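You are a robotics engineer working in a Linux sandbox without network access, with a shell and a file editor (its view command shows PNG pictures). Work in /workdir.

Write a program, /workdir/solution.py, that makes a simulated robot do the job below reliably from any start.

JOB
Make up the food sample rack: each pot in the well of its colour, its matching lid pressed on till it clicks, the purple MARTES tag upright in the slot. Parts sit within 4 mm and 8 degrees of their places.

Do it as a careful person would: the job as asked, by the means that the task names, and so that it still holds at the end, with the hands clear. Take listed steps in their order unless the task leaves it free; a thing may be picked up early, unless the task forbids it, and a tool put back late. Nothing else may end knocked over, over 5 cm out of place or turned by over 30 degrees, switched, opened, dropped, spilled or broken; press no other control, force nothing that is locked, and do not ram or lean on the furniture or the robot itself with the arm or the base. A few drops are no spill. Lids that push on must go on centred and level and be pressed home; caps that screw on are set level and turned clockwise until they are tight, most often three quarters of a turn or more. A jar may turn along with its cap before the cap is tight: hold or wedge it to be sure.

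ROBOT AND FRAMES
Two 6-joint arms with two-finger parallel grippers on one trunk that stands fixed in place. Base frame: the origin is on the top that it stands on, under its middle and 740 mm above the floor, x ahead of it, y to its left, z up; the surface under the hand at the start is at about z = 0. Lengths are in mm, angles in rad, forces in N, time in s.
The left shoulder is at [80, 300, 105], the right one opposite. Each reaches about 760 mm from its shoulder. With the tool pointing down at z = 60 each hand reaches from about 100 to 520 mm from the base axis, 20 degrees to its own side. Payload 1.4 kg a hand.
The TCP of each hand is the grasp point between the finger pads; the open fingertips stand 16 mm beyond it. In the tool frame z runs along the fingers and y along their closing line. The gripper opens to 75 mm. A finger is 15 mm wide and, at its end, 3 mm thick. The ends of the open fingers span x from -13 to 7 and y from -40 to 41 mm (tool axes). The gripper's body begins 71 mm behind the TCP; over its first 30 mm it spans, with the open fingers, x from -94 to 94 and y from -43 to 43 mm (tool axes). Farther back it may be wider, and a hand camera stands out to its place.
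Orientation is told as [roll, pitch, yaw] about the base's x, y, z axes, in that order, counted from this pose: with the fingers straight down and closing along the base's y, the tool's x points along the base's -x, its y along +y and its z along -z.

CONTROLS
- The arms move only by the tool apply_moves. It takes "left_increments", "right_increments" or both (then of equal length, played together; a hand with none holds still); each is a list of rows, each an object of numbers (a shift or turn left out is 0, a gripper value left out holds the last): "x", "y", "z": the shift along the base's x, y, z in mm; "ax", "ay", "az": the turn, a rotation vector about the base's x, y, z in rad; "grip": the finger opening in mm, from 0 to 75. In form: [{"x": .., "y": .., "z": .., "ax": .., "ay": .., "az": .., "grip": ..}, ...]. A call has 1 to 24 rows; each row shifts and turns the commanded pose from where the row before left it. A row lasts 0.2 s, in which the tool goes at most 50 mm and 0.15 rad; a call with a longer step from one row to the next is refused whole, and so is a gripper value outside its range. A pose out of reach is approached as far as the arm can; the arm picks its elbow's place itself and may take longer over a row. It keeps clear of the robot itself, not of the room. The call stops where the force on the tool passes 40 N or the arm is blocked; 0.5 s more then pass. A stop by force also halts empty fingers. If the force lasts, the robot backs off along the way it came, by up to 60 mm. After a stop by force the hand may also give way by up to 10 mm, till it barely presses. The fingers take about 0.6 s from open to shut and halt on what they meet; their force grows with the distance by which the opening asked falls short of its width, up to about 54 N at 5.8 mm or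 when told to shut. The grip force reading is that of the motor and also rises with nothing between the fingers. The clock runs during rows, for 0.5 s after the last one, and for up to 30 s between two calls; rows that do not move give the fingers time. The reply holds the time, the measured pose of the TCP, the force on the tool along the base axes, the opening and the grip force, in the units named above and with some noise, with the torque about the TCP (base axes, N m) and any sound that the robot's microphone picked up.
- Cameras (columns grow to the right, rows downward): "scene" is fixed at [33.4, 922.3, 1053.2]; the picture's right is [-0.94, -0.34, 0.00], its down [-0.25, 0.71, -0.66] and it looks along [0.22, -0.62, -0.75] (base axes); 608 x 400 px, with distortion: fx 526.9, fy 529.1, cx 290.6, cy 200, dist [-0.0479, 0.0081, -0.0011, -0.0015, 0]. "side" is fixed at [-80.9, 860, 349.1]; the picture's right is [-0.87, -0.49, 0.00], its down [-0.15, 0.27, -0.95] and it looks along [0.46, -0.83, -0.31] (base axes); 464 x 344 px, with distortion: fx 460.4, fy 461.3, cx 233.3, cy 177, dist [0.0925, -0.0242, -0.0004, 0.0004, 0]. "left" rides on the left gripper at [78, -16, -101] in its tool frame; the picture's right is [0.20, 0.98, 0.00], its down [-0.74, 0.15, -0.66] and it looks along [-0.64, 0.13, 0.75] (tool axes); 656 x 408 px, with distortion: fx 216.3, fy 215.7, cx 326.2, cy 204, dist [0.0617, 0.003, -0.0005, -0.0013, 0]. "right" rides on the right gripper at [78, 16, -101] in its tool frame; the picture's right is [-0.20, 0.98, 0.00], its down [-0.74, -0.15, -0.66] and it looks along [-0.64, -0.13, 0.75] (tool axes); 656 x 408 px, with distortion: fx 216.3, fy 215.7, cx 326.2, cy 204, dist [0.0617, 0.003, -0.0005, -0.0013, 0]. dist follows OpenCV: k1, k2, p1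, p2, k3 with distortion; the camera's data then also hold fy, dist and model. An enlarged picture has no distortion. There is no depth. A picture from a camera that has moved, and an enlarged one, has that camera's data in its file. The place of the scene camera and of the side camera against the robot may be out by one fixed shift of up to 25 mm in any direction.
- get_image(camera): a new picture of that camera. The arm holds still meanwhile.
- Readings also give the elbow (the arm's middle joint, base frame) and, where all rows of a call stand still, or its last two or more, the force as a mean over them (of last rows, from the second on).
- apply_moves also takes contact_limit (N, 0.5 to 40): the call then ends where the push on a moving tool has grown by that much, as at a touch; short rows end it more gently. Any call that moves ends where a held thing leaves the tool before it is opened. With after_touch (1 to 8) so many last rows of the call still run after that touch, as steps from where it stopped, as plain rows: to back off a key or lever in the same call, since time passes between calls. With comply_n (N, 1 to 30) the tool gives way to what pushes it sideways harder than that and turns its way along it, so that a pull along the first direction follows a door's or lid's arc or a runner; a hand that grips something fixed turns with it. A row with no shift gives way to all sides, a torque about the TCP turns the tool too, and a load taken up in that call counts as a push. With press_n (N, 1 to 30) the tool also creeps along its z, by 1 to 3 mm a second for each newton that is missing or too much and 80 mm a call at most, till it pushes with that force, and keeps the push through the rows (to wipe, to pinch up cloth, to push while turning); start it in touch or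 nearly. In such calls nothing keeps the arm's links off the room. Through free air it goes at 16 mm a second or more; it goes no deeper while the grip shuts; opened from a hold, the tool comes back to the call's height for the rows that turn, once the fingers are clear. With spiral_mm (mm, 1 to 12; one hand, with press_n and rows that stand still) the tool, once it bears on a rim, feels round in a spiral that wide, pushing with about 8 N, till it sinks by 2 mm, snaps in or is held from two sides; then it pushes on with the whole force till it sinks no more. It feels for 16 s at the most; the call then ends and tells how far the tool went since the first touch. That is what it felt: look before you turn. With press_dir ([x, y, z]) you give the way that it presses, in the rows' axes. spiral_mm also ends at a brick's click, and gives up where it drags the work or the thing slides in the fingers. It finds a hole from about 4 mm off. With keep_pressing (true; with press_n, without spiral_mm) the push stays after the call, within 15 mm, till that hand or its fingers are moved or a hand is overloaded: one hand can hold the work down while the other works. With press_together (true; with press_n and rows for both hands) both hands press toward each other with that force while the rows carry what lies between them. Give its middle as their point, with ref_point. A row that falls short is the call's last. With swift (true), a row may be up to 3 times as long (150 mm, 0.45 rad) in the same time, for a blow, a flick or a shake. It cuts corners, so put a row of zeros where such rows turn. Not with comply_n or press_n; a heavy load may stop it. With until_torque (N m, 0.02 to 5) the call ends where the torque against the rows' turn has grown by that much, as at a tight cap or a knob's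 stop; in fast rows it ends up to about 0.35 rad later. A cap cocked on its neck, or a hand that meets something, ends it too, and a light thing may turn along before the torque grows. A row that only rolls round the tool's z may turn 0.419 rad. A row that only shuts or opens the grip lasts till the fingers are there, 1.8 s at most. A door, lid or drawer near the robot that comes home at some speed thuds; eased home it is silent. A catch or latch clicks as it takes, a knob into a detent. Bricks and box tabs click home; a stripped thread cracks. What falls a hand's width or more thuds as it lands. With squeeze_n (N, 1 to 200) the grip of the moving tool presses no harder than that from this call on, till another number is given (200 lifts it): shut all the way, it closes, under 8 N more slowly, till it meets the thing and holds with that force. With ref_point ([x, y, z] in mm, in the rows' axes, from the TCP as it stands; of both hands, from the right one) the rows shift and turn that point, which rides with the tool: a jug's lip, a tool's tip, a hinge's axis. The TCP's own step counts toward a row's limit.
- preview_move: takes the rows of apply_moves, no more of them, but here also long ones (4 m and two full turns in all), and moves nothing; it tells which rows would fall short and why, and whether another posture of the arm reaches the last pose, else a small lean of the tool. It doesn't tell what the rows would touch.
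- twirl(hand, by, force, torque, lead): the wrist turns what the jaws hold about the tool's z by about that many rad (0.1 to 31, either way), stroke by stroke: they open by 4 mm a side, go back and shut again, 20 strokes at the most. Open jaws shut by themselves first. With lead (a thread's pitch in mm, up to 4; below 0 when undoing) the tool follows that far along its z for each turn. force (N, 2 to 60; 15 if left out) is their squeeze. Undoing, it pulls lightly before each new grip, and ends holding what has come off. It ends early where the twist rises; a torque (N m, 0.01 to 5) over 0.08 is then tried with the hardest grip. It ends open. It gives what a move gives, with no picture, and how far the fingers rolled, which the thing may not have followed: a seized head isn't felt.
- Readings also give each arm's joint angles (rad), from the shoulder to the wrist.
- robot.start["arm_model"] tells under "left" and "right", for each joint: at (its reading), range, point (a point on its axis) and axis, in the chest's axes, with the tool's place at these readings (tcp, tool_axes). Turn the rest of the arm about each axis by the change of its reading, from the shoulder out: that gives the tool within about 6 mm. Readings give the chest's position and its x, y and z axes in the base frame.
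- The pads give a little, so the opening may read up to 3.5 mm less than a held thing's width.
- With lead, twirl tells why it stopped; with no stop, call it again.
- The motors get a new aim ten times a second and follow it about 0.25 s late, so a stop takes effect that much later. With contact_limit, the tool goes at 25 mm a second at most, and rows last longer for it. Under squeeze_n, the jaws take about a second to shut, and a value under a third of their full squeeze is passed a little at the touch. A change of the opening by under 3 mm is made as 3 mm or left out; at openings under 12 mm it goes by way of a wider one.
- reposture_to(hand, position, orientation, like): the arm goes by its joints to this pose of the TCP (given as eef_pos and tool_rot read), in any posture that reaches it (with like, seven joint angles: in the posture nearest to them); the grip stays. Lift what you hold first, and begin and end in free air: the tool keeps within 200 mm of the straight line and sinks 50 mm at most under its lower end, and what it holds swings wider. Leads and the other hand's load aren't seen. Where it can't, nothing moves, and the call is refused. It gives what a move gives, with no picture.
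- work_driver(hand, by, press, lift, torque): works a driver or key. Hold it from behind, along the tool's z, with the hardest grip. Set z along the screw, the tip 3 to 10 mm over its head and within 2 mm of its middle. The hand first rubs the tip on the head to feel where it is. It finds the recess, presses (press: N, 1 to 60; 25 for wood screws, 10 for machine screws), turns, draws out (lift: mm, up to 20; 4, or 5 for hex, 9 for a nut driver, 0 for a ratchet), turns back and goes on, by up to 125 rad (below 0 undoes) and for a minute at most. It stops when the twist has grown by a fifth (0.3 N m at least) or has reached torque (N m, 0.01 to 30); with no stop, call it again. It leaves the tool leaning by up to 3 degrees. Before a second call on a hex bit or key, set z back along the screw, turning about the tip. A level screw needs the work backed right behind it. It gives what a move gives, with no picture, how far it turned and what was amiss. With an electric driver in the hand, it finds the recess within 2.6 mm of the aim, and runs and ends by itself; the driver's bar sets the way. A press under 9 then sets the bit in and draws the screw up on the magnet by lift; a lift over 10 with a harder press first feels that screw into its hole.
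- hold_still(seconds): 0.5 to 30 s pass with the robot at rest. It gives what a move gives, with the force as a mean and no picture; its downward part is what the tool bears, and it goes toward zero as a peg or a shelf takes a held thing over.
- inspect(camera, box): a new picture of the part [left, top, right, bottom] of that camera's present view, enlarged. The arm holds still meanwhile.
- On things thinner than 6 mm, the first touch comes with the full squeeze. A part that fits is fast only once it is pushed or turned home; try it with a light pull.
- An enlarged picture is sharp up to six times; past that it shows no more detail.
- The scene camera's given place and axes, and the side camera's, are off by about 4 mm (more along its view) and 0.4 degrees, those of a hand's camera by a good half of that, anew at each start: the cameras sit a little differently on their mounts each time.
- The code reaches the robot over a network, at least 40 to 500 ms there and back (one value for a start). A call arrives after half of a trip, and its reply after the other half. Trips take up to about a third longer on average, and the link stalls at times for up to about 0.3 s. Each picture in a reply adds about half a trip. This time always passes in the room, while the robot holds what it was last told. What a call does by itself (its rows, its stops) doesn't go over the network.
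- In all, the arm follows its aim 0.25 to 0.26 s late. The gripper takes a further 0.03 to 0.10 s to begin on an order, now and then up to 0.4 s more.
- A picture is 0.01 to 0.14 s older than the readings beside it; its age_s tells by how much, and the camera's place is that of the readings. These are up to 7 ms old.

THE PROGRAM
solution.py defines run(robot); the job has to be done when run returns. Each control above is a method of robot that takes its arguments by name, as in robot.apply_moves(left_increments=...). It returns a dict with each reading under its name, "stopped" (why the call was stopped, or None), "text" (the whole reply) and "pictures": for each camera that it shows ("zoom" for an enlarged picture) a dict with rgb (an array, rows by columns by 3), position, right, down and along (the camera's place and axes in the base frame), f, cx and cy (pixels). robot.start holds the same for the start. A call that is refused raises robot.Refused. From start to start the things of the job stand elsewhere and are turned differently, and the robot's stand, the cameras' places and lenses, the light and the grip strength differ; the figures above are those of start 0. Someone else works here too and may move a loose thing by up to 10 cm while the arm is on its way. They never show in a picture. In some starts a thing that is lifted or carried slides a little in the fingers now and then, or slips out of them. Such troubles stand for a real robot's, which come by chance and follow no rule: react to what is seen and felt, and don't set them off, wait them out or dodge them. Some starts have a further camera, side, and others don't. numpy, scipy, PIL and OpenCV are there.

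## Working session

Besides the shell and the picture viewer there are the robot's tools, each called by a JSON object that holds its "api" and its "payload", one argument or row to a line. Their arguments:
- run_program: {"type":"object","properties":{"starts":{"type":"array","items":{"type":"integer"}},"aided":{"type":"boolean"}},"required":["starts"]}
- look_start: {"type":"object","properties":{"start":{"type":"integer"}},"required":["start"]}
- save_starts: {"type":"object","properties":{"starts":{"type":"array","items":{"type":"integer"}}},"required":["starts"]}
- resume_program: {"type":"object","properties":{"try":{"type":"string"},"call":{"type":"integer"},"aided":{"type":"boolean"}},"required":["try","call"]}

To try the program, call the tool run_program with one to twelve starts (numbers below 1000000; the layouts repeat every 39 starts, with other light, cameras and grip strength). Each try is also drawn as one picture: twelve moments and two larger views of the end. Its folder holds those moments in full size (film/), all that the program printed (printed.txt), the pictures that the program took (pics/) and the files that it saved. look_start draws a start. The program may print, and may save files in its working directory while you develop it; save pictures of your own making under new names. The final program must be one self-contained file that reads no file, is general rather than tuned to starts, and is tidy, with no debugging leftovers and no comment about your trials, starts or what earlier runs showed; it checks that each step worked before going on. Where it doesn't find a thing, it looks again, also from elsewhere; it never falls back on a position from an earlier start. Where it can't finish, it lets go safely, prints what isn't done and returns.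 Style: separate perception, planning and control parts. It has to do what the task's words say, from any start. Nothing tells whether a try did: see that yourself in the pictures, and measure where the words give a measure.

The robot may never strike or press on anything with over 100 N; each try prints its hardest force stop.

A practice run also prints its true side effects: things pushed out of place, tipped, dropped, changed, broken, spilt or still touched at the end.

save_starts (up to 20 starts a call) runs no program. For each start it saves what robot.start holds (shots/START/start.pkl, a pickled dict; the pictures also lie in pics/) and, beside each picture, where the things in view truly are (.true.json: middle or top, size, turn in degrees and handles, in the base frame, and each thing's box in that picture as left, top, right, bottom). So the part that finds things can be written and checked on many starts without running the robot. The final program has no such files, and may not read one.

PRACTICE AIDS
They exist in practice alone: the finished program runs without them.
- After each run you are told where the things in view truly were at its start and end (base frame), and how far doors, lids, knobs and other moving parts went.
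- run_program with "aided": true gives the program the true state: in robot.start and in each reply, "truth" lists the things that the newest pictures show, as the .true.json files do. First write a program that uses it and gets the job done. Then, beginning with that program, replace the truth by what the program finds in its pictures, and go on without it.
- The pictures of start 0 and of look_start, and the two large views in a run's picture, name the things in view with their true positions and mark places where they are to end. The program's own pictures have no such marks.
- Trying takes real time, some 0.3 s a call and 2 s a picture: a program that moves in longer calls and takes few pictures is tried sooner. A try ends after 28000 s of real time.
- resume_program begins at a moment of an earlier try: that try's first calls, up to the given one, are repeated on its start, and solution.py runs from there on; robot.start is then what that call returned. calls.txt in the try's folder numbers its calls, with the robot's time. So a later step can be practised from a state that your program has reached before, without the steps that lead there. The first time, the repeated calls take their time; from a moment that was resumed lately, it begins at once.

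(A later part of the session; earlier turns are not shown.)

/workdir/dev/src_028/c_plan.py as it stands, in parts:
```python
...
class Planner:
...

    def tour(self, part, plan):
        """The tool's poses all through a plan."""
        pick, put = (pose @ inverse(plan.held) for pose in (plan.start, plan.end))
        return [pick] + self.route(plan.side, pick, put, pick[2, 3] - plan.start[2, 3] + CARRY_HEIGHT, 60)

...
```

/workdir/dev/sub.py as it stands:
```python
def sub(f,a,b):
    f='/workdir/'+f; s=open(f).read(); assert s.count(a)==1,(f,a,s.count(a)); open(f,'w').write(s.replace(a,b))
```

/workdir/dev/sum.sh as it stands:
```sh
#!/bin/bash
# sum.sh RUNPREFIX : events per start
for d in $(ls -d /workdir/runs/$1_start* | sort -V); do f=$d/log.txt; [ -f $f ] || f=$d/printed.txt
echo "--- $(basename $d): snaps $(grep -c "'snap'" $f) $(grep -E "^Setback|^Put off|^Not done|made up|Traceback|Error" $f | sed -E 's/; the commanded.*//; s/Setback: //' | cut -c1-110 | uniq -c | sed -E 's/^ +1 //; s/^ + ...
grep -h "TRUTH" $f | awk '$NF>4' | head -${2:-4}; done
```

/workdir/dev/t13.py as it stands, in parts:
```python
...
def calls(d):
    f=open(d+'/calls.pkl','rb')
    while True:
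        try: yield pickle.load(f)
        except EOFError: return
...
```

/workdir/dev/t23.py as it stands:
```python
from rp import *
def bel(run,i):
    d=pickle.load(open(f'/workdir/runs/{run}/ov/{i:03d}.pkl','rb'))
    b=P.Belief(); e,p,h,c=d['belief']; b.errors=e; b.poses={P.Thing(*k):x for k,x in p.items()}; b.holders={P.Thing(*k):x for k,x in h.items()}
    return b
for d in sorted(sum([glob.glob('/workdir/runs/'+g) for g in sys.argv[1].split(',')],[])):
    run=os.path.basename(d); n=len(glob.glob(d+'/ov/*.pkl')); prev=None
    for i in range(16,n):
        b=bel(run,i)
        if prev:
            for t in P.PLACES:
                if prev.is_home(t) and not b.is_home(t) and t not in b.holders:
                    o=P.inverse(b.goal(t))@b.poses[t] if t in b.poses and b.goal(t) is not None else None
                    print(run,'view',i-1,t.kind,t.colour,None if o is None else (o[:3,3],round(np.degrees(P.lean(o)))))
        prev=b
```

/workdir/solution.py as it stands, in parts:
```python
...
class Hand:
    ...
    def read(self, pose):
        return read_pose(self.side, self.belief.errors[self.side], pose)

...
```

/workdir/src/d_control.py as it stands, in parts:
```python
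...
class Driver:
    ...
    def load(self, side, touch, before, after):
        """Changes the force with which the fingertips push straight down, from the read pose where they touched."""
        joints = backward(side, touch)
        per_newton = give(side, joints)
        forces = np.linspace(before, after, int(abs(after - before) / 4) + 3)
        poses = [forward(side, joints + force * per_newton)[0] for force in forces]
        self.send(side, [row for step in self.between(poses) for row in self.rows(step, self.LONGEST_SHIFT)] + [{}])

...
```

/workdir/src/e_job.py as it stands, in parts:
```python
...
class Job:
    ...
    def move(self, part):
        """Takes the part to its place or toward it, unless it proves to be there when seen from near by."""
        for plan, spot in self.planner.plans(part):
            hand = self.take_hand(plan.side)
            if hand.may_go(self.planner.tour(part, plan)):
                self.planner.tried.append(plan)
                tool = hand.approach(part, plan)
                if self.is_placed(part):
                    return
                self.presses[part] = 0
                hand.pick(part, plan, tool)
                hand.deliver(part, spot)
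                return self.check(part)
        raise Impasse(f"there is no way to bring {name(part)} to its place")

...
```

{"api": "run_program", "payload": {
  "starts": [159,160,161,162,163,164,165,166,167,168,169,170],
  "aided": true
}}

```text
start 159: the program ran to its end; ended at 631 s after 372 calls; force stops 0; side effects: none; picture: runs/029_start159/film.png
truly, at the start (base frame, mm): sample rack middle [355.0, 50.0, 22.0], turned -91.0 degrees; lentil sample middle [285.0, 339.0, 29.0], turned -173.0 degrees; fish sample middle [197.0, 101.0, 29.0], turned -107.0 degrees; meat sample middle [202.0, 226.0, 29.0], turned 7.0 degrees; spinach sample middle [469.0, 418.0, 29.0], turned -49.0 degrees; custard sample middle [428.0, 322.0, 29.0], turned 56.0 degrees; tuesday tag middle [493.0, -38.0, 32.0], turned -89.0 degrees; sample lid middle [204.0, -104.0, 7.0], turned 173.0 degrees; sample lid middle [258.0, -255.0, 7.0], turned -16.0 degrees; sample lid middle [352.0, -397.0, 7.0], turned -179.0 degrees; sample lid middle [482.0, -136.0, 7.0], turned -160.0 degrees; sample lid middle [333.0, -151.0, 7.0], turned 9.0 degrees; monday tag middle [490.0, 132.0, 32.0], turned -89.0 degrees; thursday tag middle [492.0, 47.0, 32.0], turned -89.0 degrees; tag holder middle [492.0, 47.0, 12.0], turned -89.0 degrees; leaflet middle [720.0, 115.0, 133.0], turned -90.0 degrees
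truly, at the end (base frame, mm): sample rack middle [355.0, 50.0, 22.0], turned -91.0 degrees; lentil sample middle [396.0, 129.0, 37.0], turned 150.0 degrees; fish sample middle [395.0, 48.0, 37.0], turned -105.0 degrees; meat sample middle [392.0, -31.0, 37.0], turned -41.0 degrees; spinach sample middle [316.0, 129.0, 37.0], turned -98.0 degrees; custard sample middle [315.0, 49.0, 37.0], turned 9.0 degrees; tuesday tag middle [313.0, -30.0, 52.0], turned -91.0 degrees; sample lid middle [396.0, 129.0, 62.0], turned -143.0 degrees; sample lid middle [395.0, 48.0, 62.0], turned 18.0 degrees; sample lid middle [392.0, -31.0, 62.0], turned -123.0 degrees; sample lid middle [316.0, 130.0, 63.0], turned -137.0 degrees; sample lid middle [314.0, 49.0, 63.0], turned 34.0 degrees

start 160: the program ran to its end; ended at 548 s after 376 calls; force stops 0; side effects: none; picture: runs/029_start160/film.png
truly, at the start (base frame, mm): sample rack middle [292.0, 12.0, 22.0], turned 175.0 degrees; lentil sample middle [466.0, 433.0, 29.0], turned -73.0 degrees; fish sample middle [245.0, 311.0, 29.0], turned -17.0 degrees; meat sample middle [416.0, 256.0, 29.0], turned -82.0 degrees; spinach sample middle [437.0, 343.0, 29.0], turned -102.0 degrees; custard sample middle [229.0, 221.0, 29.0], turned 115.0 degrees; tuesday tag middle [500.0, -38.0, 32.0], turned -102.0 degrees; sample lid middle [254.0, -191.0, 7.0], turned 42.0 degrees; sample lid middle [488.0, -142.0, 7.0], turned 4.0 degrees; sample lid middle [450.0, -372.0, 7.0], turned 66.0 degrees; sample lid middle [546.0, -262.0, 7.0], turned -102.0 degrees; sample lid middle [290.0, -314.0, 7.0], turned 58.0 degrees; monday tag middle [534.0, 129.0, 32.0], turned -102.0 degrees; thursday tag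 middle [517.0, 45.0, 32.0], turned -102.0 degrees; tag holder middle [517.0, 45.0, 12.0], turned -102.0 degrees; pot box middle [730.0, -480.0, 65.0], turned -98.0 degrees
truly, at the end (base frame, mm): sample rack middle [292.0, 12.0, 22.0], turned 175.0 degrees; lentil sample middle [368.0, -34.0, 37.0], turned -138.0 degrees; fish sample middle [288.0, -27.0, 37.0], turned -57.0 degrees; meat sample middle [208.0, -20.0, 37.0], turned -125.0 degrees; spinach sample middle [375.0, 46.0, 37.0], turned -162.0 degrees; custard sample middle [294.0, 52.0, 37.0], turned 124.0 degrees; tuesday tag middle [216.0, 59.0, 52.0], turned -5.0 degrees; sample lid middle [368.0, -34.0, 62.0], turned 54.0 degrees; sample lid middle [288.0, -27.0, 62.0], turned 49.0 degrees; sample lid middle [208.0, -20.0, 62.0], turned 124.0 degrees; sample lid middle [375.0, 46.0, 63.0], turned -59.0 degrees; sample lid middle [294.0, 52.0, 62.0], turned 100.0 degrees

start 161: the program ran to its end; ended at 569 s after 349 calls; force stops 0; side effects: none; picture: runs/029_start161/film.png
truly, at the start (base frame, mm): sample rack middle [232.0, -30.0, 22.0], turned 5.0 degrees; lentil sample middle [311.0, 248.0, 29.0], turned -76.0 degrees; fish sample middle [387.0, 325.0, 29.0], turned -173.0 degrees; meat sample middle [222.0, 289.0, 29.0], turned 114.0 degrees; spinach sample middle [180.0, 182.0, 29.0], turned -65.0 degrees; custard sample middle [285.0, 111.0, 29.0], turned 74.0 degrees; tuesday tag middle [440.0, -49.0, 32.0], turned -94.0 degrees; sample lid middle [278.0, -236.0, 7.0], turned -21.0 degrees; sample lid middle [467.0, -377.0, 7.0], turned -88.0 degrees; sample lid middle [246.0, -372.0, 7.0], turned 155.0 degrees; sample lid middle [447.0,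 -188.0, 7.0], turned 164.0 degrees; sample lid middle [347.0, -420.0, 7.0], turned -77.0 degrees; monday tag middle [450.0, 121.0, 32.0], turned -94.0 degrees; thursday tag middle [445.0, 36.0, 32.0], turned -94.0 degrees; tag holder middle [445.0, 36.0, 12.0], turned -94.0 degrees; leaflet middle [650.0, -130.0, 133.0], turned -95.0 degrees
truly, at the end (base frame, mm): sample rack middle [232.0, -30.0, 22.0], turned 5.0 degrees; lentil sample middle [150.0, 3.0, 37.0], turned -138.0 degrees; fish sample middle [229.0, 11.0, 37.0], turned 137.0 degrees; meat sample middle [309.0, 16.0, 37.0], turned 54.0 degrees; spinach sample middle [157.0, -76.0, 37.0], turned -111.0 degrees; custard sample middle [236.0, -69.0, 37.0], turned 65.0 degrees; tuesday tag middle [315.0, -63.0, 52.0], turned 5.0 degrees; sample lid middle [150.0, 3.0, 63.0], turned 53.0 degrees; sample lid middle [229.0, 11.0, 62.0], turned -14.0 degrees; sample lid middle [309.0, 16.0, 62.0], turned -131.0 degrees; sample lid middle [157.0, -76.0, 62.0], turned -160.0 degrees; sample lid middle [236.0, -69.0, 62.0], turned 0.0 degrees

start 162: the program ran to its end; ended at 563 s after 378 calls; force stops 0; side effects: none; picture: runs/029_start162/film.png
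truly, at the start (base frame, mm): sample rack middle [199.0, -6.0, 22.0], turned 61.0 degrees; lentil sample middle [343.0, 234.0, 29.0], turned -179.0 degrees; fish sample middle [244.0, 305.0, 29.0], turned 3.0 degrees; meat sample middle [385.0, -131.0, 29.0], turned -126.0 degrees; spinach sample middle [390.0, 36.0, 29.0], turned -30.0 degrees; custard sample middle [494.0, 104.0, 29.0], turned -101.0 degrees; tuesday tag middle [498.0, -222.0, 32.0], turned -105.0 degrees; sample lid middle [231.0, -274.0, 7.0], turned 67.0 degrees; sample lid middle [470.0, -405.0, 7.0], turned 167.0 degrees; sample lid middle [209.0, -426.0, 7.0], turned 72.0 degrees; sample lid middle [480.0, -321.0, 7.0], turned 164.0 degrees; sample lid middle [360.0, -331.0, 7.0], turned -34.0 degrees; thursday tag middle [520.0, -140.0, 32.0], turned -105.0 degrees; tag holder middle [520.0, -140.0, 12.0], turned -105.0 degrees; monday tag middle [543.0, -58.0, 32.0], turned -105.0 degrees; steel pan middle [730.0, 480.0, 33.0], turned -87.0 degrees
truly, at the end (base frame, mm): sample rack middle [199.0, -6.0, 22.0], turned 61.0 degrees; lentil sample middle [125.0, -56.0, 37.0], turned 115.0 degrees; fish sample middle [165.0, 14.0, 37.0], turned -83.0 degrees; meat sample middle [203.0, 83.0, 37.0], turned -84.0 degrees; spinach sample middle [196.0, -95.0, 37.0], turned -63.0 degrees; custard sample middle [235.0, -25.0, 37.0], turned -153.0 degrees; tuesday tag middle [273.0, 45.0, 52.0], turned -119.0 degrees; sample lid middle [125.0, -56.0, 62.0], turned 149.0 degrees; sample lid middle [165.0, 14.0, 62.0], turned -122.0 degrees; sample lid middle [203.0, 83.0, 62.0], turned -178.0 degrees; sample lid middle [197.0, -95.0, 63.0], turned -121.0 degrees; sample lid middle [235.0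, -25.0, 62.0], turned 29.0 degrees

start 163: the program ran to its end; ended at 577 s after 352 calls; force stops 0; side effects: none; picture: runs/029_start163/film.png
truly, at the start (base frame, mm): sample rack middle [281.0, -55.0, 22.0], turned 147.0 degrees; lentil sample middle [454.0, 294.0, 29.0], turned 104.0 degrees; fish sample middle [258.0, 178.0, 29.0], turned 57.0 degrees; meat sample middle [402.0, 203.0, 29.0], turned 44.0 degrees; spinach sample middle [600.0, 209.0, 29.0], turned 23.0 degrees; custard sample middle [504.0, 158.0, 29.0], turned -68.0 degrees; tuesday tag middle [517.0, -126.0, 32.0], turned -90.0 degrees; sample lid middle [166.0, -279.0, 7.0], turned 159.0 degrees; sample lid middle [263.0, -291.0, 7.0], turned -84.0 degrees; sample lid middle [472.0, -251.0, 7.0], turned 54.0 degrees; sample lid middle [411.0, -357.0, 7.0], turned 165.0 degrees; sample lid middle [298.0, -402.0, 7.0], turned -61.0 degrees; monday tag middle [518.0, 44.0, 32.0], turned -90.0 degrees; thursday tag middle [518.0, -41.0, 32.0], turned -90.0 degrees; tag holder middle [518.0, -41.0, 12.0], turned -90.0 degrees; leaflet middle [683.0, -126.0, 133.0], turned -83.0 degrees
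truly, at the end (base frame, mm): sample rack middle [281.0, -55.0, 22.0], turned 147.0 degrees; lentil sample middle [326.0, -132.0, 37.0], turned 47.0 degrees; fish sample middle [259.0, -88.0, 37.0], turned 26.0 degrees; meat sample middle [192.0, -45.0, 37.0], turned -12.0 degrees; spinach sample middle [370.0, -66.0, 37.0], turned -16.0 degrees; custard sample middle [303.0, -22.0, 37.0], turned -87.0 degrees; tuesday tag middle [235.0, 22.0, 52.0], turned -33.0 degrees; sample lid middle [326.0, -132.0, 62.0], turned -134.0 degrees; sample lid middle [259.0, -88.0, 62.0], turned -37.0 degrees; sample lid middle [192.0, -45.0, 63.0], turned 97.0 degrees; sample lid middle [370.0, -66.0, 62.0], turned -132.0 degrees; sample lid middle [303.0, -22.0, 62.0], turned 17.0 degrees

start 164: the program ran to its end; ended at 669 s after 386 calls; force stops 0; side effects: none; picture: runs/029_start164/film.png
truly, at the start (base frame, mm): sample rack middle [277.0, -34.0, 22.0], turned -179.0 degrees; lentil sample middle [239.0, 445.0, 29.0], turned -78.0 degrees; fish sample middle [249.0, 329.0, 29.0], turned 74.0 degrees; meat sample middle [464.0, 300.0, 29.0], turned 30.0 degrees; spinach sample middle [410.0, 502.0, 29.0], turned -176.0 degrees; custard sample middle [267.0, 114.0, 29.0], turned 145.0 degrees; tuesday tag middle [501.0, -3.0, 32.0], turned -81.0 degrees; sample lid middle [356.0, 151.0, 7.0], turned 125.0 degrees; sample lid middle [508.0, -268.0, 7.0], turned 147.0 degrees; sample lid middle [347.0, -313.0, 7.0], turned -135.0 degrees; sample lid middle [465.0, -123.0, 7.0], turned -34.0 degrees; sample lid middle [303.0, -192.0, 7.0], turned 123.0 degrees; monday tag middle [474.0, 165.0, 32.0], turned -81.0 degrees; thursday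 tag middle [487.0, 81.0, 32.0], turned -81.0 degrees; tag holder middle [487.0, 81.0, 12.0], turned -81.0 degrees; leaflet middle [657.0, 50.0, 133.0], turned -87.0 degrees
truly, at the end (base frame, mm): sample rack middle [277.0, -34.0, 22.0], turned -179.0 degrees; lentil sample middle [357.0, -72.0, 37.0], turned -171.0 degrees; fish sample middle [277.0, -74.0, 37.0], turned -10.0 degrees; meat sample middle [197.0, -76.0, 37.0], turned -38.0 degrees; spinach sample middle [356.0, 8.0, 37.0], turned 110.0 degrees; custard sample middle [276.0, 5.0, 37.0], turned 148.0 degrees; tuesday tag middle [197.0, 4.0, 52.0], turned 1.0 degrees; sample lid middle [357.0, -72.0, 62.0], turned 100.0 degrees; sample lid middle [277.0, -74.0, 62.0], turned -170.0 degrees; sample lid middle [197.0, -76.0, 62.0], turned -89.0 degrees; sample lid middle [356.0, 8.0, 62.0], turned -11.0 degrees; sample lid middle [276.0, 5.0, 62.0], turned 154.0 degrees

start 165: the program ran to its end; ended at 532 s after 377 calls; force stops 0; side effects: none; picture: runs/029_start165/film.png
truly, at the start (base frame, mm): sample rack middle [298.0, -27.0, 22.0], turned -103.0 degrees; lentil sample middle [506.0, 493.0, 29.0], turned 19.0 degrees; fish sample middle [300.0, 476.0, 29.0], turned -129.0 degrees; meat sample middle [357.0, 178.0, 29.0], turned 92.0 degrees; spinach sample middle [161.0, 182.0, 29.0], turned -101.0 degrees; custard sample middle [430.0, 341.0, 29.0], turned -134.0 degrees; tuesday tag middle [442.0, -50.0, 32.0], turned -91.0 degrees; sample lid middle [145.0, -225.0, 7.0], turned -11.0 degrees; sample lid middle [322.0, -408.0, 7.0], turned -153.0 degrees; sample lid middle [304.0, -292.0, 7.0], turned 92.0 degrees; sample lid middle [526.0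, -133.0, 7.0], turned -88.0 degrees; sample lid middle [466.0, -236.0, 7.0], turned 128.0 degrees; monday tag middle [444.0, 120.0, 32.0], turned -91.0 degrees; thursday tag middle [443.0, 35.0, 32.0], turned -91.0 degrees; tag holder middle [443.0, 35.0, 12.0], turned -91.0 degrees; pot box middle [730.0, -480.0, 65.0], turned -98.0 degrees
truly, at the end (base frame, mm): sample rack middle [298.0, -27.0, 22.0], turned -103.0 degrees; lentil sample middle [355.0, 41.0, 37.0], turned -46.0 degrees; fish sample middle [337.0, -35.0, 37.0], turned 141.0 degrees; meat sample middle [319.0, -115.0, 37.0], turned 56.0 degrees; spinach sample middle [278.0, 60.0, 37.0], turned -131.0 degrees; custard sample middle [259.0, -18.0, 37.0], turned 157.0 degrees; tuesday tag middle [241.0, -96.0, 52.0], turned -103.0 degrees; sample lid middle [355.0, 41.0, 62.0], turned 59.0 degrees; sample lid middle [337.0, -35.0, 62.0], turned -78.0 degrees; sample lid middle [319.0, -115.0, 62.0], turned 132.0 degrees; sample lid middle [278.0, 60.0, 63.0], turned -34.0 degrees; sample lid middle [259.0, -18.0, 62.0], turned 159.0 degrees

start 166: the program ran to its end; ended at 598 s after 391 calls; force stops 0; side effects: none; picture: runs/029_start166/film.png
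truly, at the start (base frame, mm): sample rack middle [269.0, 93.0, 22.0], turned -14.0 degrees; lentil sample middle [411.0, 550.0, 29.0], turned -31.0 degrees; fish sample middle [273.0, 416.0, 29.0], turned 8.0 degrees; meat sample middle [566.0, 473.0, 29.0], turned 136.0 degrees; spinach sample middle [233.0, 289.0, 29.0], turned -172.0 degrees; custard sample middle [317.0, 319.0, 29.0], turned -162.0 degrees; tuesday tag middle [522.0, 101.0, 32.0], turned -83.0 degrees; sample lid middle [466.0, -84.0, 7.0], turned 91.0 degrees; sample lid middle [436.0, -172.0, 7.0], turned 52.0 degrees; sample lid middle [254.0, -125.0, 7.0], turned -58.0 degrees; sample lid middle [553.0, -80.0, 7.0], turned 89.0 degrees; sample lid middle [217.0, -244.0, 7.0], turned -93.0 degrees; monday tag middle [500.0, 269.0, 32.0], turned -83.0 degrees; thursday tag middle [511.0, 185.0, 32.0], turned -83.0 degrees; tag holder middle [511.0, 185.0, 12.0], turned -83.0 degrees; leaflet middle [716.0, 166.0, 133.0], turned -87.0 degrees
truly, at the end (base frame, mm): sample rack middle [269.0, 93.0, 22.0], turned -14.0 degrees; lentil sample middle [201.0, 150.0, 37.0], turned -112.0 degrees; fish sample middle [280.0, 132.0, 37.0], turned -57.0 degrees; meat sample middle [356.0, 112.0, 37.0], turned 85.0 degrees; spinach sample middle [181.0, 74.0, 37.0], turned 116.0 degrees; custard sample middle [259.0, 53.0, 37.0], turned 144.0 degrees; tuesday tag middle [336.0, 35.0, 52.0], turned 166.0 degrees; sample lid middle [201.0, 150.0, 63.0], turned 136.0 degrees; sample lid middle [280.0, 132.0, 62.0], turned 112.0 degrees; sample lid middle [356.0, 112.0, 62.0], turned -25.0 degrees; sample lid middle [181.0, 74.0, 62.0], turned 138.0 degrees; sample lid middle [259.0, 53.0, 62.0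], turned -23.0 degrees; monday tag middle [500.0, 270.0, 32.0], turned -83.0 degrees

start 167: the program ran to its end; ended at 696 s after 409 calls; force stops 0; side effects: none; picture: runs/029_start167/film.png
truly, at the start (base frame, mm): sample rack middle [364.0, 59.0, 22.0], turned -91.0 degrees; lentil sample middle [247.0, 416.0, 29.0], turned -85.0 degrees; fish sample middle [256.0, 293.0, 29.0], turned 115.0 degrees; meat sample middle [502.0, 445.0, 29.0], turned 62.0 degrees; spinach sample middle [218.0, 144.0, 29.0], turned 99.0 degrees; custard sample middle [468.0, 341.0, 29.0], turned -164.0 degrees; tuesday tag middle [499.0, -15.0, 32.0], turned -89.0 degrees; sample lid middle [352.0, -132.0, 7.0], turned 109.0 degrees; sample lid middle [494.0, -184.0, 7.0], turned 136.0 degrees; sample lid middle [422.0, -303.0, 7.0], turned 42.0 degrees; sample lid middle [195.0, -189.0, 7.0], turned -73.0 degrees; sample lid middle [150.0, -67.0, 7.0], turned -39.0 degrees; monday tag middle [497.0, 155.0, 32.0], turned -89.0 degrees; thursday tag middle [498.0, 70.0, 32.0], turned -89.0 degrees; tag holder middle [498.0, 70.0, 12.0], turned -89.0 degrees; leaflet middle [678.0, 168.0, 133.0], turned -80.0 degrees
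truly, at the end (base frame, mm): sample rack middle [364.0, 59.0, 22.0], turned -91.0 degrees; lentil sample middle [406.0, 138.0, 37.0], turned -142.0 degrees; fish sample middle [404.0, 59.0, 37.0], turned 67.0 degrees; meat sample middle [404.0, -21.0, 37.0], turned 1.0 degrees; spinach sample middle [325.0, 141.0, 37.0], turned 113.0 degrees; custard sample middle [325.0, 60.0, 37.0], turned 149.0 degrees; tuesday tag middle [323.0, -20.0, 52.0], turned -91.0 degrees; sample lid middle [406.0, 138.0, 62.0], turned 140.0 degrees; sample lid middle [404.0, 59.0, 62.0], turned -176.0 degrees; sample lid middle [404.0, -21.0, 62.0], turned 80.0 degrees; sample lid middle [326.0, 141.0, 63.0], turned -29.0 degrees; sample lid middle [325.0, 60.0, 62.0], turned -5.0 degrees

start 168: the program ran to its end; ended at 750 s after 407 calls; force stops 0; side effects: none; picture: runs/029_start168/film.png
truly, at the start (base frame, mm): sample rack middle [352.0, 0.0, 22.0], turned -91.0 degrees; lentil sample middle [373.0, 353.0, 29.0], turned 156.0 degrees; fish sample middle [200.0, -47.0, 29.0], turned 102.0 degrees; meat sample middle [171.0, 192.0, 29.0], turned -4.0 degrees; spinach sample middle [550.0, 306.0, 29.0], turned -168.0 degrees; custard sample middle [516.0, 126.0, 29.0], turned 157.0 degrees; tuesday tag middle [534.0, -157.0, 32.0], turned -88.0 degrees; sample lid middle [411.0, -339.0, 7.0], turned -38.0 degrees; sample lid middle [249.0, -395.0, 7.0], turned 102.0 degrees; sample lid middle [155.0, -201.0, 7.0], turned 60.0 degrees; sample lid middle [567.0, -263.0, 7.0], turned -52.0 degrees; sample lid middle [462.0, -182.0, 7.0], turned -4.0 degrees; thursday tag middle [531.0, -72.0, 32.0], turned -88.0 degrees; tag holder middle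 [531.0, -72.0, 12.0], turned -88.0 degrees; monday tag middle [528.0, 13.0, 32.0], turned -88.0 degrees; leaflet middle [703.0, 71.0, 133.0], turned -93.0 degrees
truly, at the end (base frame, mm): sample rack middle [352.0, 0.0, 22.0], turned -91.0 degrees; lentil sample middle [393.0, 79.0, 37.0], turned 113.0 degrees; fish sample middle [391.0, 0.0, 37.0], turned 128.0 degrees; meat sample middle [391.0, -82.0, 37.0], turned -47.0 degrees; spinach sample middle [314.0, 82.0, 37.0], turned 150.0 degrees; custard sample middle [313.0, 1.0, 37.0], turned 128.0 degrees; tuesday tag middle [310.0, -78.0, 52.0], turned -92.0 degrees; sample lid middle [393.0, 79.0, 62.0], turned 15.0 degrees; sample lid middle [391.0, 0.0, 62.0], turned 169.0 degrees; sample lid middle [391.0, -82.0, 62.0], turned 93.0 degrees; sample lid middle [314.0, 82.0, 63.0], turned -16.0 degrees; sample lid middle [313.0, 1.0, 62.0], turned 29.0 degrees

start 169: the program ran to its end; ended at 756 s after 429 calls; force stops 0; side effects: none; picture: runs/029_start169/film.png
truly, at the start (base frame, mm): sample rack middle [324.0, 62.0, 22.0], turned -9.0 degrees; lentil sample middle [558.0, 350.0, 29.0], turned -169.0 degrees; fish sample middle [160.0, 250.0, 29.0], turned 50.0 degrees; meat sample middle [394.0, 364.0, 29.0], turned 8.0 degrees; spinach sample middle [154.0, 367.0, 29.0], turned 102.0 degrees; custard sample middle [547.0, 206.0, 29.0], turned -67.0 degrees; tuesday tag middle [501.0, -70.0, 32.0], turned -89.0 degrees; sample lid middle [216.0, -197.0, 7.0], turned 159.0 degrees; sample lid middle [233.0, -103.0, 7.0], turned 92.0 degrees; sample lid middle [260.0, -344.0, 7.0], turned -45.0 degrees; sample lid middle [497.0, -228.0, 7.0], turned -67.0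 degrees; sample lid middle [334.0, -134.0, 7.0], turned 157.0 degrees; monday tag middle [497.0, 100.0, 32.0], turned -89.0 degrees; thursday tag middle [499.0, 15.0, 32.0], turned -89.0 degrees; tag holder middle [499.0, 15.0, 12.0], turned -89.0 degrees; pot box middle [730.0, -480.0, 65.0], turned -98.0 degrees
truly, at the end (base frame, mm): sample rack middle [324.0, 62.0, 22.0], turned -9.0 degrees; lentil sample middle [252.0, 116.0, 37.0], turned 141.0 degrees; fish sample middle [331.0, 102.0, 37.0], turned -4.0 degrees; meat sample middle [410.0, 88.0, 37.0], turned -33.0 degrees; spinach sample middle [238.0, 35.0, 37.0], turned -34.0 degrees; custard sample middle [317.0, 23.0, 37.0], turned -103.0 degrees; tuesday tag middle [397.0, 9.0, 52.0], turned -10.0 degrees; sample lid middle [252.0, 116.0, 63.0], turned -156.0 degrees; sample lid middle [331.0, 102.0, 62.0], turned 122.0 degrees; sample lid middle [411.0, 88.0, 63.0], turned 34.0 degrees; sample lid middle [238.0, 35.0, 62.0], turned -13.0 degrees; sample lid middle [317.0, 23.0, 62.0], turned 177.0 degrees

start 170: the program ran to its end; ended at 709 s after 393 calls; force stops 0; side effects: none; picture: runs/029_start170/film.png
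truly, at the start (base frame, mm): sample rack middle [261.0, 30.0, 22.0], turned 97.0 degrees; lentil sample middle [388.0, 246.0, 29.0], turned -17.0 degrees; fish sample middle [177.0, 218.0, 29.0], turned 157.0 degrees; meat sample middle [188.0, 448.0, 29.0], turned -15.0 degrees; spinach sample middle [283.0, 247.0, 29.0], turned -104.0 degrees; custard sample middle [278.0, 424.0, 29.0], turned 5.0 degrees; tuesday tag middle [474.0, -82.0, 32.0], turned -86.0 degrees; sample lid middle [125.0, -161.0, 7.0], turned 53.0 degrees; sample lid middle [226.0, -217.0, 7.0], turned -111.0 degrees; sample lid middle [407.0, -406.0, 7.0], turned -32.0 degrees; sample lid middle [466.0, -244.0, 7.0], turned 139.0 degrees; sample lid middle [313.0, -233.0, 7.0], turned 163.0 degrees; monday tag middle [463.0, 88.0, 32.0], turned -86.0 degrees; thursday tag middle [468.0, 3.0, 32.0], turned -86.0 degrees; tag holder middle [468.0, 3.0, 12.0], turned -86.0 degrees; pot box middle [680.0, -530.0, 65.0], turned -98.0 degrees
truly, at the end (base frame, mm): sample rack middle [261.0, 30.0, 22.0], turned 97.0 degrees; lentil sample middle [232.0, -54.0, 37.0], turned -74.0 degrees; fish sample middle [222.0, 25.0, 37.0], turned 54.0 degrees; meat sample middle [212.0, 105.0, 37.0], turned -120.0 degrees; spinach sample middle [310.0, -44.0, 37.0], turned -130.0 degrees; custard sample middle [300.0, 36.0, 37.0], turned -75.0 degrees; tuesday tag middle [290.0, 114.0, 52.0], turned -83.0 degrees; sample lid middle [232.0, -54.0, 62.0], turned 72.0 degrees; sample lid middle [222.0, 25.0, 62.0], turned -59.0 degrees; sample lid middle [212.0, 105.0, 62.0], turned 41.0 degrees; sample lid middle [310.0, -44.0, 62.0], turned 178.0 degrees; sample lid middle [300.0, 36.0, 62.0],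 turned -157.0 degrees
```

```bash
cd /workdir; cat src/*.py > solution.py; dev/sum.sh 029; cd dev; python3 t23.py '029*'; cd ..; for s in 155 166; do grep "TRUTH.*\(monday\|thursday\)" runs/02[89]_start$s/log.txt; done
```

```text
--- 029_start159: snaps 5 The rack is made up.|
--- 029_start160: snaps 5 The rack is made up.|
--- 029_start161: snaps 5 The rack is made up.|
--- 029_start162: snaps 5 The rack is made up.|
--- 029_start163: snaps 5 the red pot isn't where it was.|The rack is made up.|
--- 029_start164: snaps 5 the orange pot has been moved.|The rack is made up.|
--- 029_start165: snaps 5 the red lid has been moved.|The rack is made up.|
--- 029_start166: snaps 5 The rack is made up.|
--- 029_start167: snaps 5 the blue lid has been moved.|The rack is made up.|
--- 029_start168: snaps 5 The rack is made up.|
--- 029_start169: snaps 5 The rack is made up.|
--- 029_start170: snaps 5 the blue pot has been moved.|The rack is made up.|
```

```bash
cd /workdir; cat > dev/t31.py <<'EOF'
import pickle,sys
for run in sys.argv[1:]:
    f=open(f'/workdir/runs/{run}/calls.pkl','rb'); last=None; n=0
    while True:
        try: k,kw,o=pickle.load(f)
        except EOFError: break
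        for t in o.get('truth') or []:
            if t['name']=='monday tag':
                key=(t['centre'],t['yaw'],t['tilt'])
                if key!=last: print(run,n,k,round(o['time']),key); last=key
        n+=1
EOF
python3 dev/t31.py 028_start155 029_start166; ls runs/029_start166; grep -n "=====" runs/029_start166/log.txt | head -30
```

```text
028_start155 0 start 0 ([521.0, 276.0, 32.0], -94.0, 0)
029_start166 0 start 0 ([500.0, 269.0, 32.0], -83.0, 0)
029_start166 275 apply_moves 568 ([500.0, 270.0, 32.0], -83.0, 0)
calls.pkl
calls.txt
film
film.png
log.txt
ov
pics
printed.txt
solution.py
35:===== the orange pot
71:===== the blue pot
98:===== the red pot
130:===== the green pot
158:===== the yellow pot
183:===== the orange lid
211:===== the orange lid
230:===== the blue lid
265:===== the blue lid
285:===== the red lid
325:===== the red lid
344:===== the green lid
383:===== the green lid
404:===== the yellow lid
429:===== the yellow lid
449:===== the purple tag
482:===== the orange lid
```

```bash
cd /workdir; sed -n 449,490p runs/029_start166/log.txt | cut -c1-210
```

```text
===== the purple tag
  #364 t554 r n23 d[ -69.6 -565.6   68.4]   -> [ 192.1 -514.5  184.8] F[1.2 1.  1.4] w74.8 g0.0  
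  #365 preview []
  #366 t559 l n20 d[ 344.7 -425.2  -64. ]   -> [515.7  95.3 120.2] F[-2.8  0.8 -1.4] w75.0 g0.1  
 v95 l tpu:96 tpi:96 tte:98  play [ 15  -1  -7 -16   3  -7]
  #368 t562 l n8 d[  3.5   1.6 -40.4]   -> [520.6  96.1  75.2] F[-0.8  0.2 -0.4] w75.0 g0.1  
  #369 t564 l n6 d[-1.4  0.8  4.6]   -> [519.2  96.9  81.1] F[ 1.8 -1.8  0.1] w75.0 g0.0  
 v96 l tpu:96 tpi:100 tte:98  play [ 14   1  -5 -15   1  -3]
  #371 t566 l n7 d[ -0.   -0.4 -29. ]   -> [519.8  97.3  52.7] F[ 1.8 -0.4  0.7] w75.0 g0.0  
 v97 l tpu:98 tpi:100 tte:98  play [  4   5  -3 -16  -1  -3]
  #373 t568 l n2 d[0 0 0] [0.0] {'squeeze_n': 25} -> [520.3  97.9  53.6] F[0.4 0.9 0. ] w54.2 g22.9  
  #374 preview []
    TRUTH tuesday tag [338.0, 35.0, 113.0] yaw 167.0 tilt 0
  #375 t574 l n24 d[-181.8  -64.9   80.8]   -> [340.6  33.7 132.6] F[-4.1  2.7 -2.1] w54.2 g22.9  
  #376 t574 l n1 d[0 0 0]   -> [339.5  33.  133. ] F[ 0.2 -0.6 -1.3] w54.2 g23.0  
 v98 l rwh:76 pye:89 lre:100 lgr:95 lye:97 tpu:96  HELD [14.7 -0.3 42.7] [-1.   0.5] play [-6 -3 -1  7  9 -6]
    TRUTH tuesday tag [336.0, 33.0, 78.0] yaw 166.0 tilt 1
  #378 t577 l n7 d[ -0.9  -2.4 -36.9]   -> [338.   30.3  98.7] F[ 1.2 -1.4  0.2] w54.2 g22.9  
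    TRUTH tuesday tag [335.0, 34.0, 75.0] yaw 166.0 tilt 1
  #379 t579 l n6 d[ 0.6  0.3 -2.6]   -> [337.6  31.7  94.9] F[-4.1  2.8 -1.9] w54.2 g22.7  
    TRUTH tuesday tag [338.0, 32.0, 78.0] yaw 166.0 tilt 1
  #380 t581 l n6 d[ 1.  -1.1  1.2]   -> [339.6  29.   97.9] F[ 0.5 -1.1  0.8] w54.2 g23.7  
    TRUTH tuesday tag [336.0, 34.0, 72.0] yaw 166.0 tilt 1
  #381 t582 l n6 d[-1.   1.6 -1.8]   -> [337.7  31.2  92.8] F[ 1.8 -0.5  0.4] w54.2 g22.6  
  #382 t584 l n6 d[ 0.9 -0.6  3.3]   -> [338.7  30.7  97.2] F[ 0.4 -0.1  0.1] w54.2 g22.8  
 v99 l rwh:78 pgr:67 pye:95 lre:100 lgr:94 lye:100 tpu:96  HELD [14.6 -0.3 42.7] [-0.3  0.1] play [ 1 -2 -1  4  4 -6]
    TRUTH tuesday tag [336.0, 34.0, 52.0] yaw 166.0 tilt 1
  #384 t587 l n9 d[  0.    0.  -26.2]   -> [337.7  30.8  72.4] F[ 3.7 -3.   0.9] w54.2 g22.8  
  #385 t588 l n2 d[0 0 0] [67.2]  -> [338.2  31.2  71.9] F[-0.1  0.4 -0.1] w67.2 g0.0  
  #386 t589 l n3 d[ 0.2  0.6 36. ]   -> [338.5  31.6 103.7] F[ 0.4  0.3 -0.3] w67.2 g0.1  
  #387 t590 l n2 d[0 0 0] [75.0]  -> [338.4  31.4 103.7] F[ 0.4 -0.1 -0.6] w75.0 g0.1  
 v100 l rwh:78 pgr:78 pye:90 lre:100 lgr:94 lye:100 tpu:98  play [-10  -2   1   4   6  -8]
rel goal [-0.   0.3 -0.4] 0.2
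===== the orange lid
  #389 t593 l n7 d[-69.6 158.4  72.3]   -> [273.4 188.7 179.1] F[ 0.5 -0.8  0.6] w75.0 g0.1  
 v101 l rwh:93 pbl:83 pre:92 pye:81 lor:97 lbl:100 lre:100 lgr:97 lye:100 tpu:93 tpi:100  play [-4  1  5  6  3 -7]
rel goal [ 0.3 -0.2  1. ] 0.6
  #391 t598 l n20 d[-99.3 333.    4.8]   -> [170.7 520.4 184.1] F[ 0.2 -0.8 -1.2] w75.0 g0.0  
The rack is made up.
```

View /workdir/runs/029_start166/film.png

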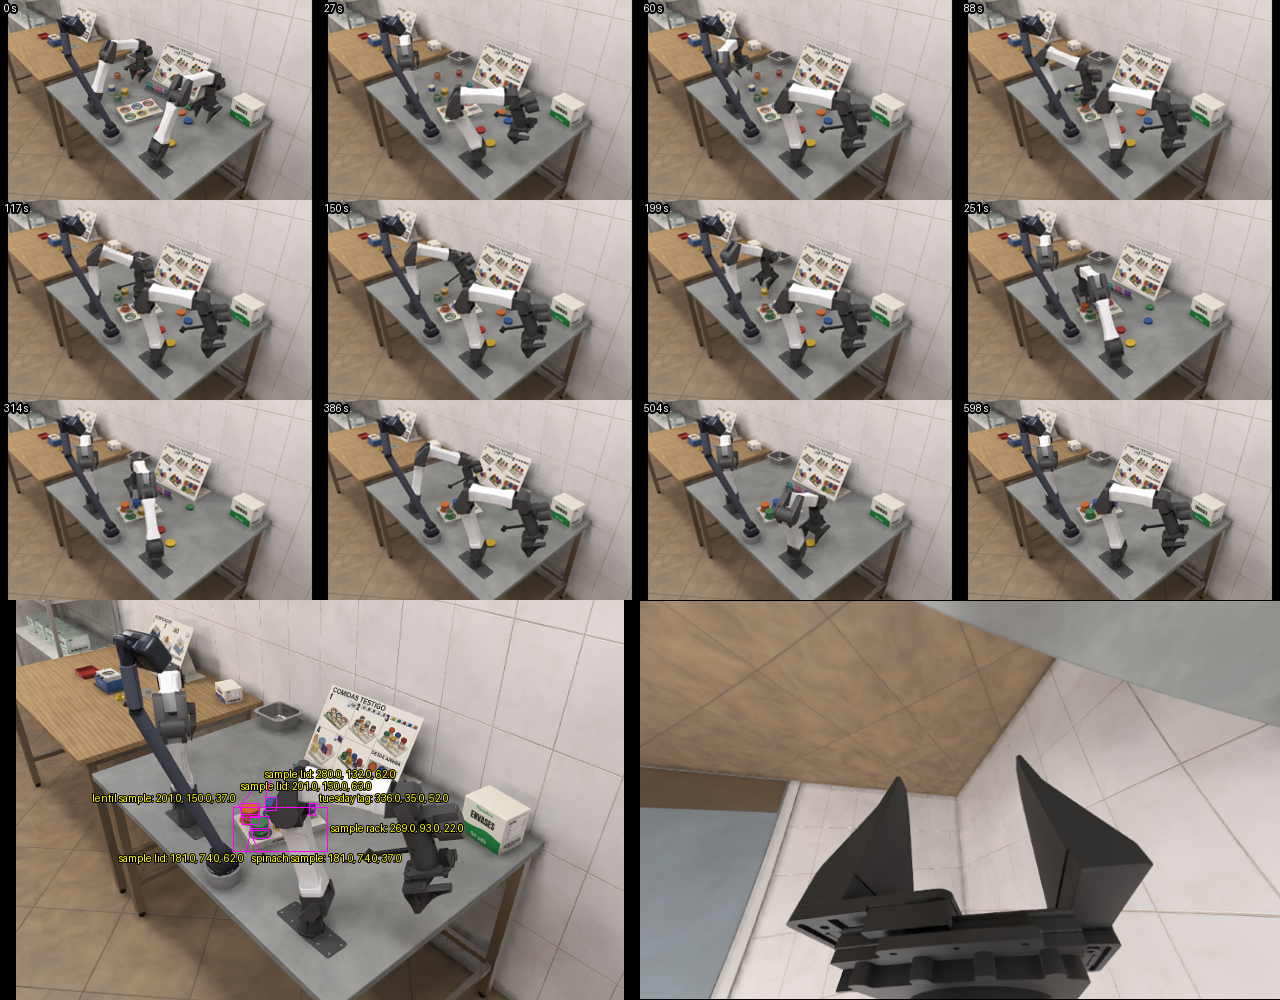

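```bash
cd /workdir; cat src/*.py > solution.py; python3 - <<'EOF'
import ast,re,collections
src=open('solution.py').read(); tree=ast.parse(src)
words=collections.Counter(re.findall(r'[A-Za-z_]\w*',src))
defs=set()
for n in ast.walk(tree):
    if isinstance(n,(ast.FunctionDef,ast.ClassDef)): defs.add(n.name)
    if isinstance(n,ast.Name) and isinstance(n.ctx,ast.Store): defs.add(n.id)
    if isinstance(n,ast.Attribute) and isinstance(n.ctx,ast.Store): defs.add(n.attr)
    if isinstance(n,ast.alias): defs.add(n.asname or n.name)
print('once:',[d for d in defs if words[d]<2])
for f in ast.walk(tree):
    if isinstance(f,ast.FunctionDef):
        loads={n.id for n in ast.walk(f) if isinstance(n,ast.Name) and isinstance(n.ctx,ast.Load)}
        un=[a.arg for a in f.args.args if a.arg not in loads and a.arg!='self']+[n.id for n in ast.walk(f) if isinstance(n,ast.Name) and isinstance(n.ctx,ast.Store) and n.id not in loads and n.id!='_']
        if un: print(f.name,un)
import builtins
allstores=defs|{a.arg for f in ast.walk(tree) if isinstance(f,(ast.FunctionDef,ast.Lambda)) for a in f.args.args+([f.args.kwarg] if f.args.kwarg else [])}|set(dir(builtins))|{h.name for h in ast.walk(tree) if isinstance(h,ast.ExceptHandler)}
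print('undefined:',{n.id for n in ast.walk(tree) if isinstance(n,ast.Name) and n.id not in allstores})
EOF
grep -n "open(\|pickle\|truth\|import os\|start " solution.py | head; awk 'length>120' solution.py; wc -l solution.py
```

```text
once: []
rack_outline ['colour']
tour ['part']
undefined: set()
659:        step = np.zeros(STATES) if start is None else start
923:# held: the part's pose in the tool's frame. start and end: its poses, with the yaws that suit the hand.
924:Plan = namedtuple("Plan", "side held start end")
987:        if (np.linalg.norm(points - start - np.outer(along, end - start), axis=1) - balls[:, 3]).min() < radius:
1068:                repeats = sum(is_near(first @ inverse(held), old.start @ inverse(old.held), 30, 0.2)
1301:        tool = plan.start @ inverse(plan.held)
1570 solution.py
```

```bash
cd /workdir/dev; cat > ed.py <<'EOF'
from sub import sub
sub('src/c_plan.py','def tour(self, part, plan):','def tour(self, plan):')
sub('src/e_job.py','self.planner.tour(part, plan)','self.planner.tour(plan)')
EOF
python3 ed.py; cd ..; cat src/*.py > solution.py; python3 -c "import solution; print(solution.run)"; rm -rf __pycache__; cp solution.py dev/solution_030.py; md5sum solution.py
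```

```text
<function run at 0x7f1248ed7ec0>
a1e0073b0619575c1c3d53fc2476b032  solution.py
```

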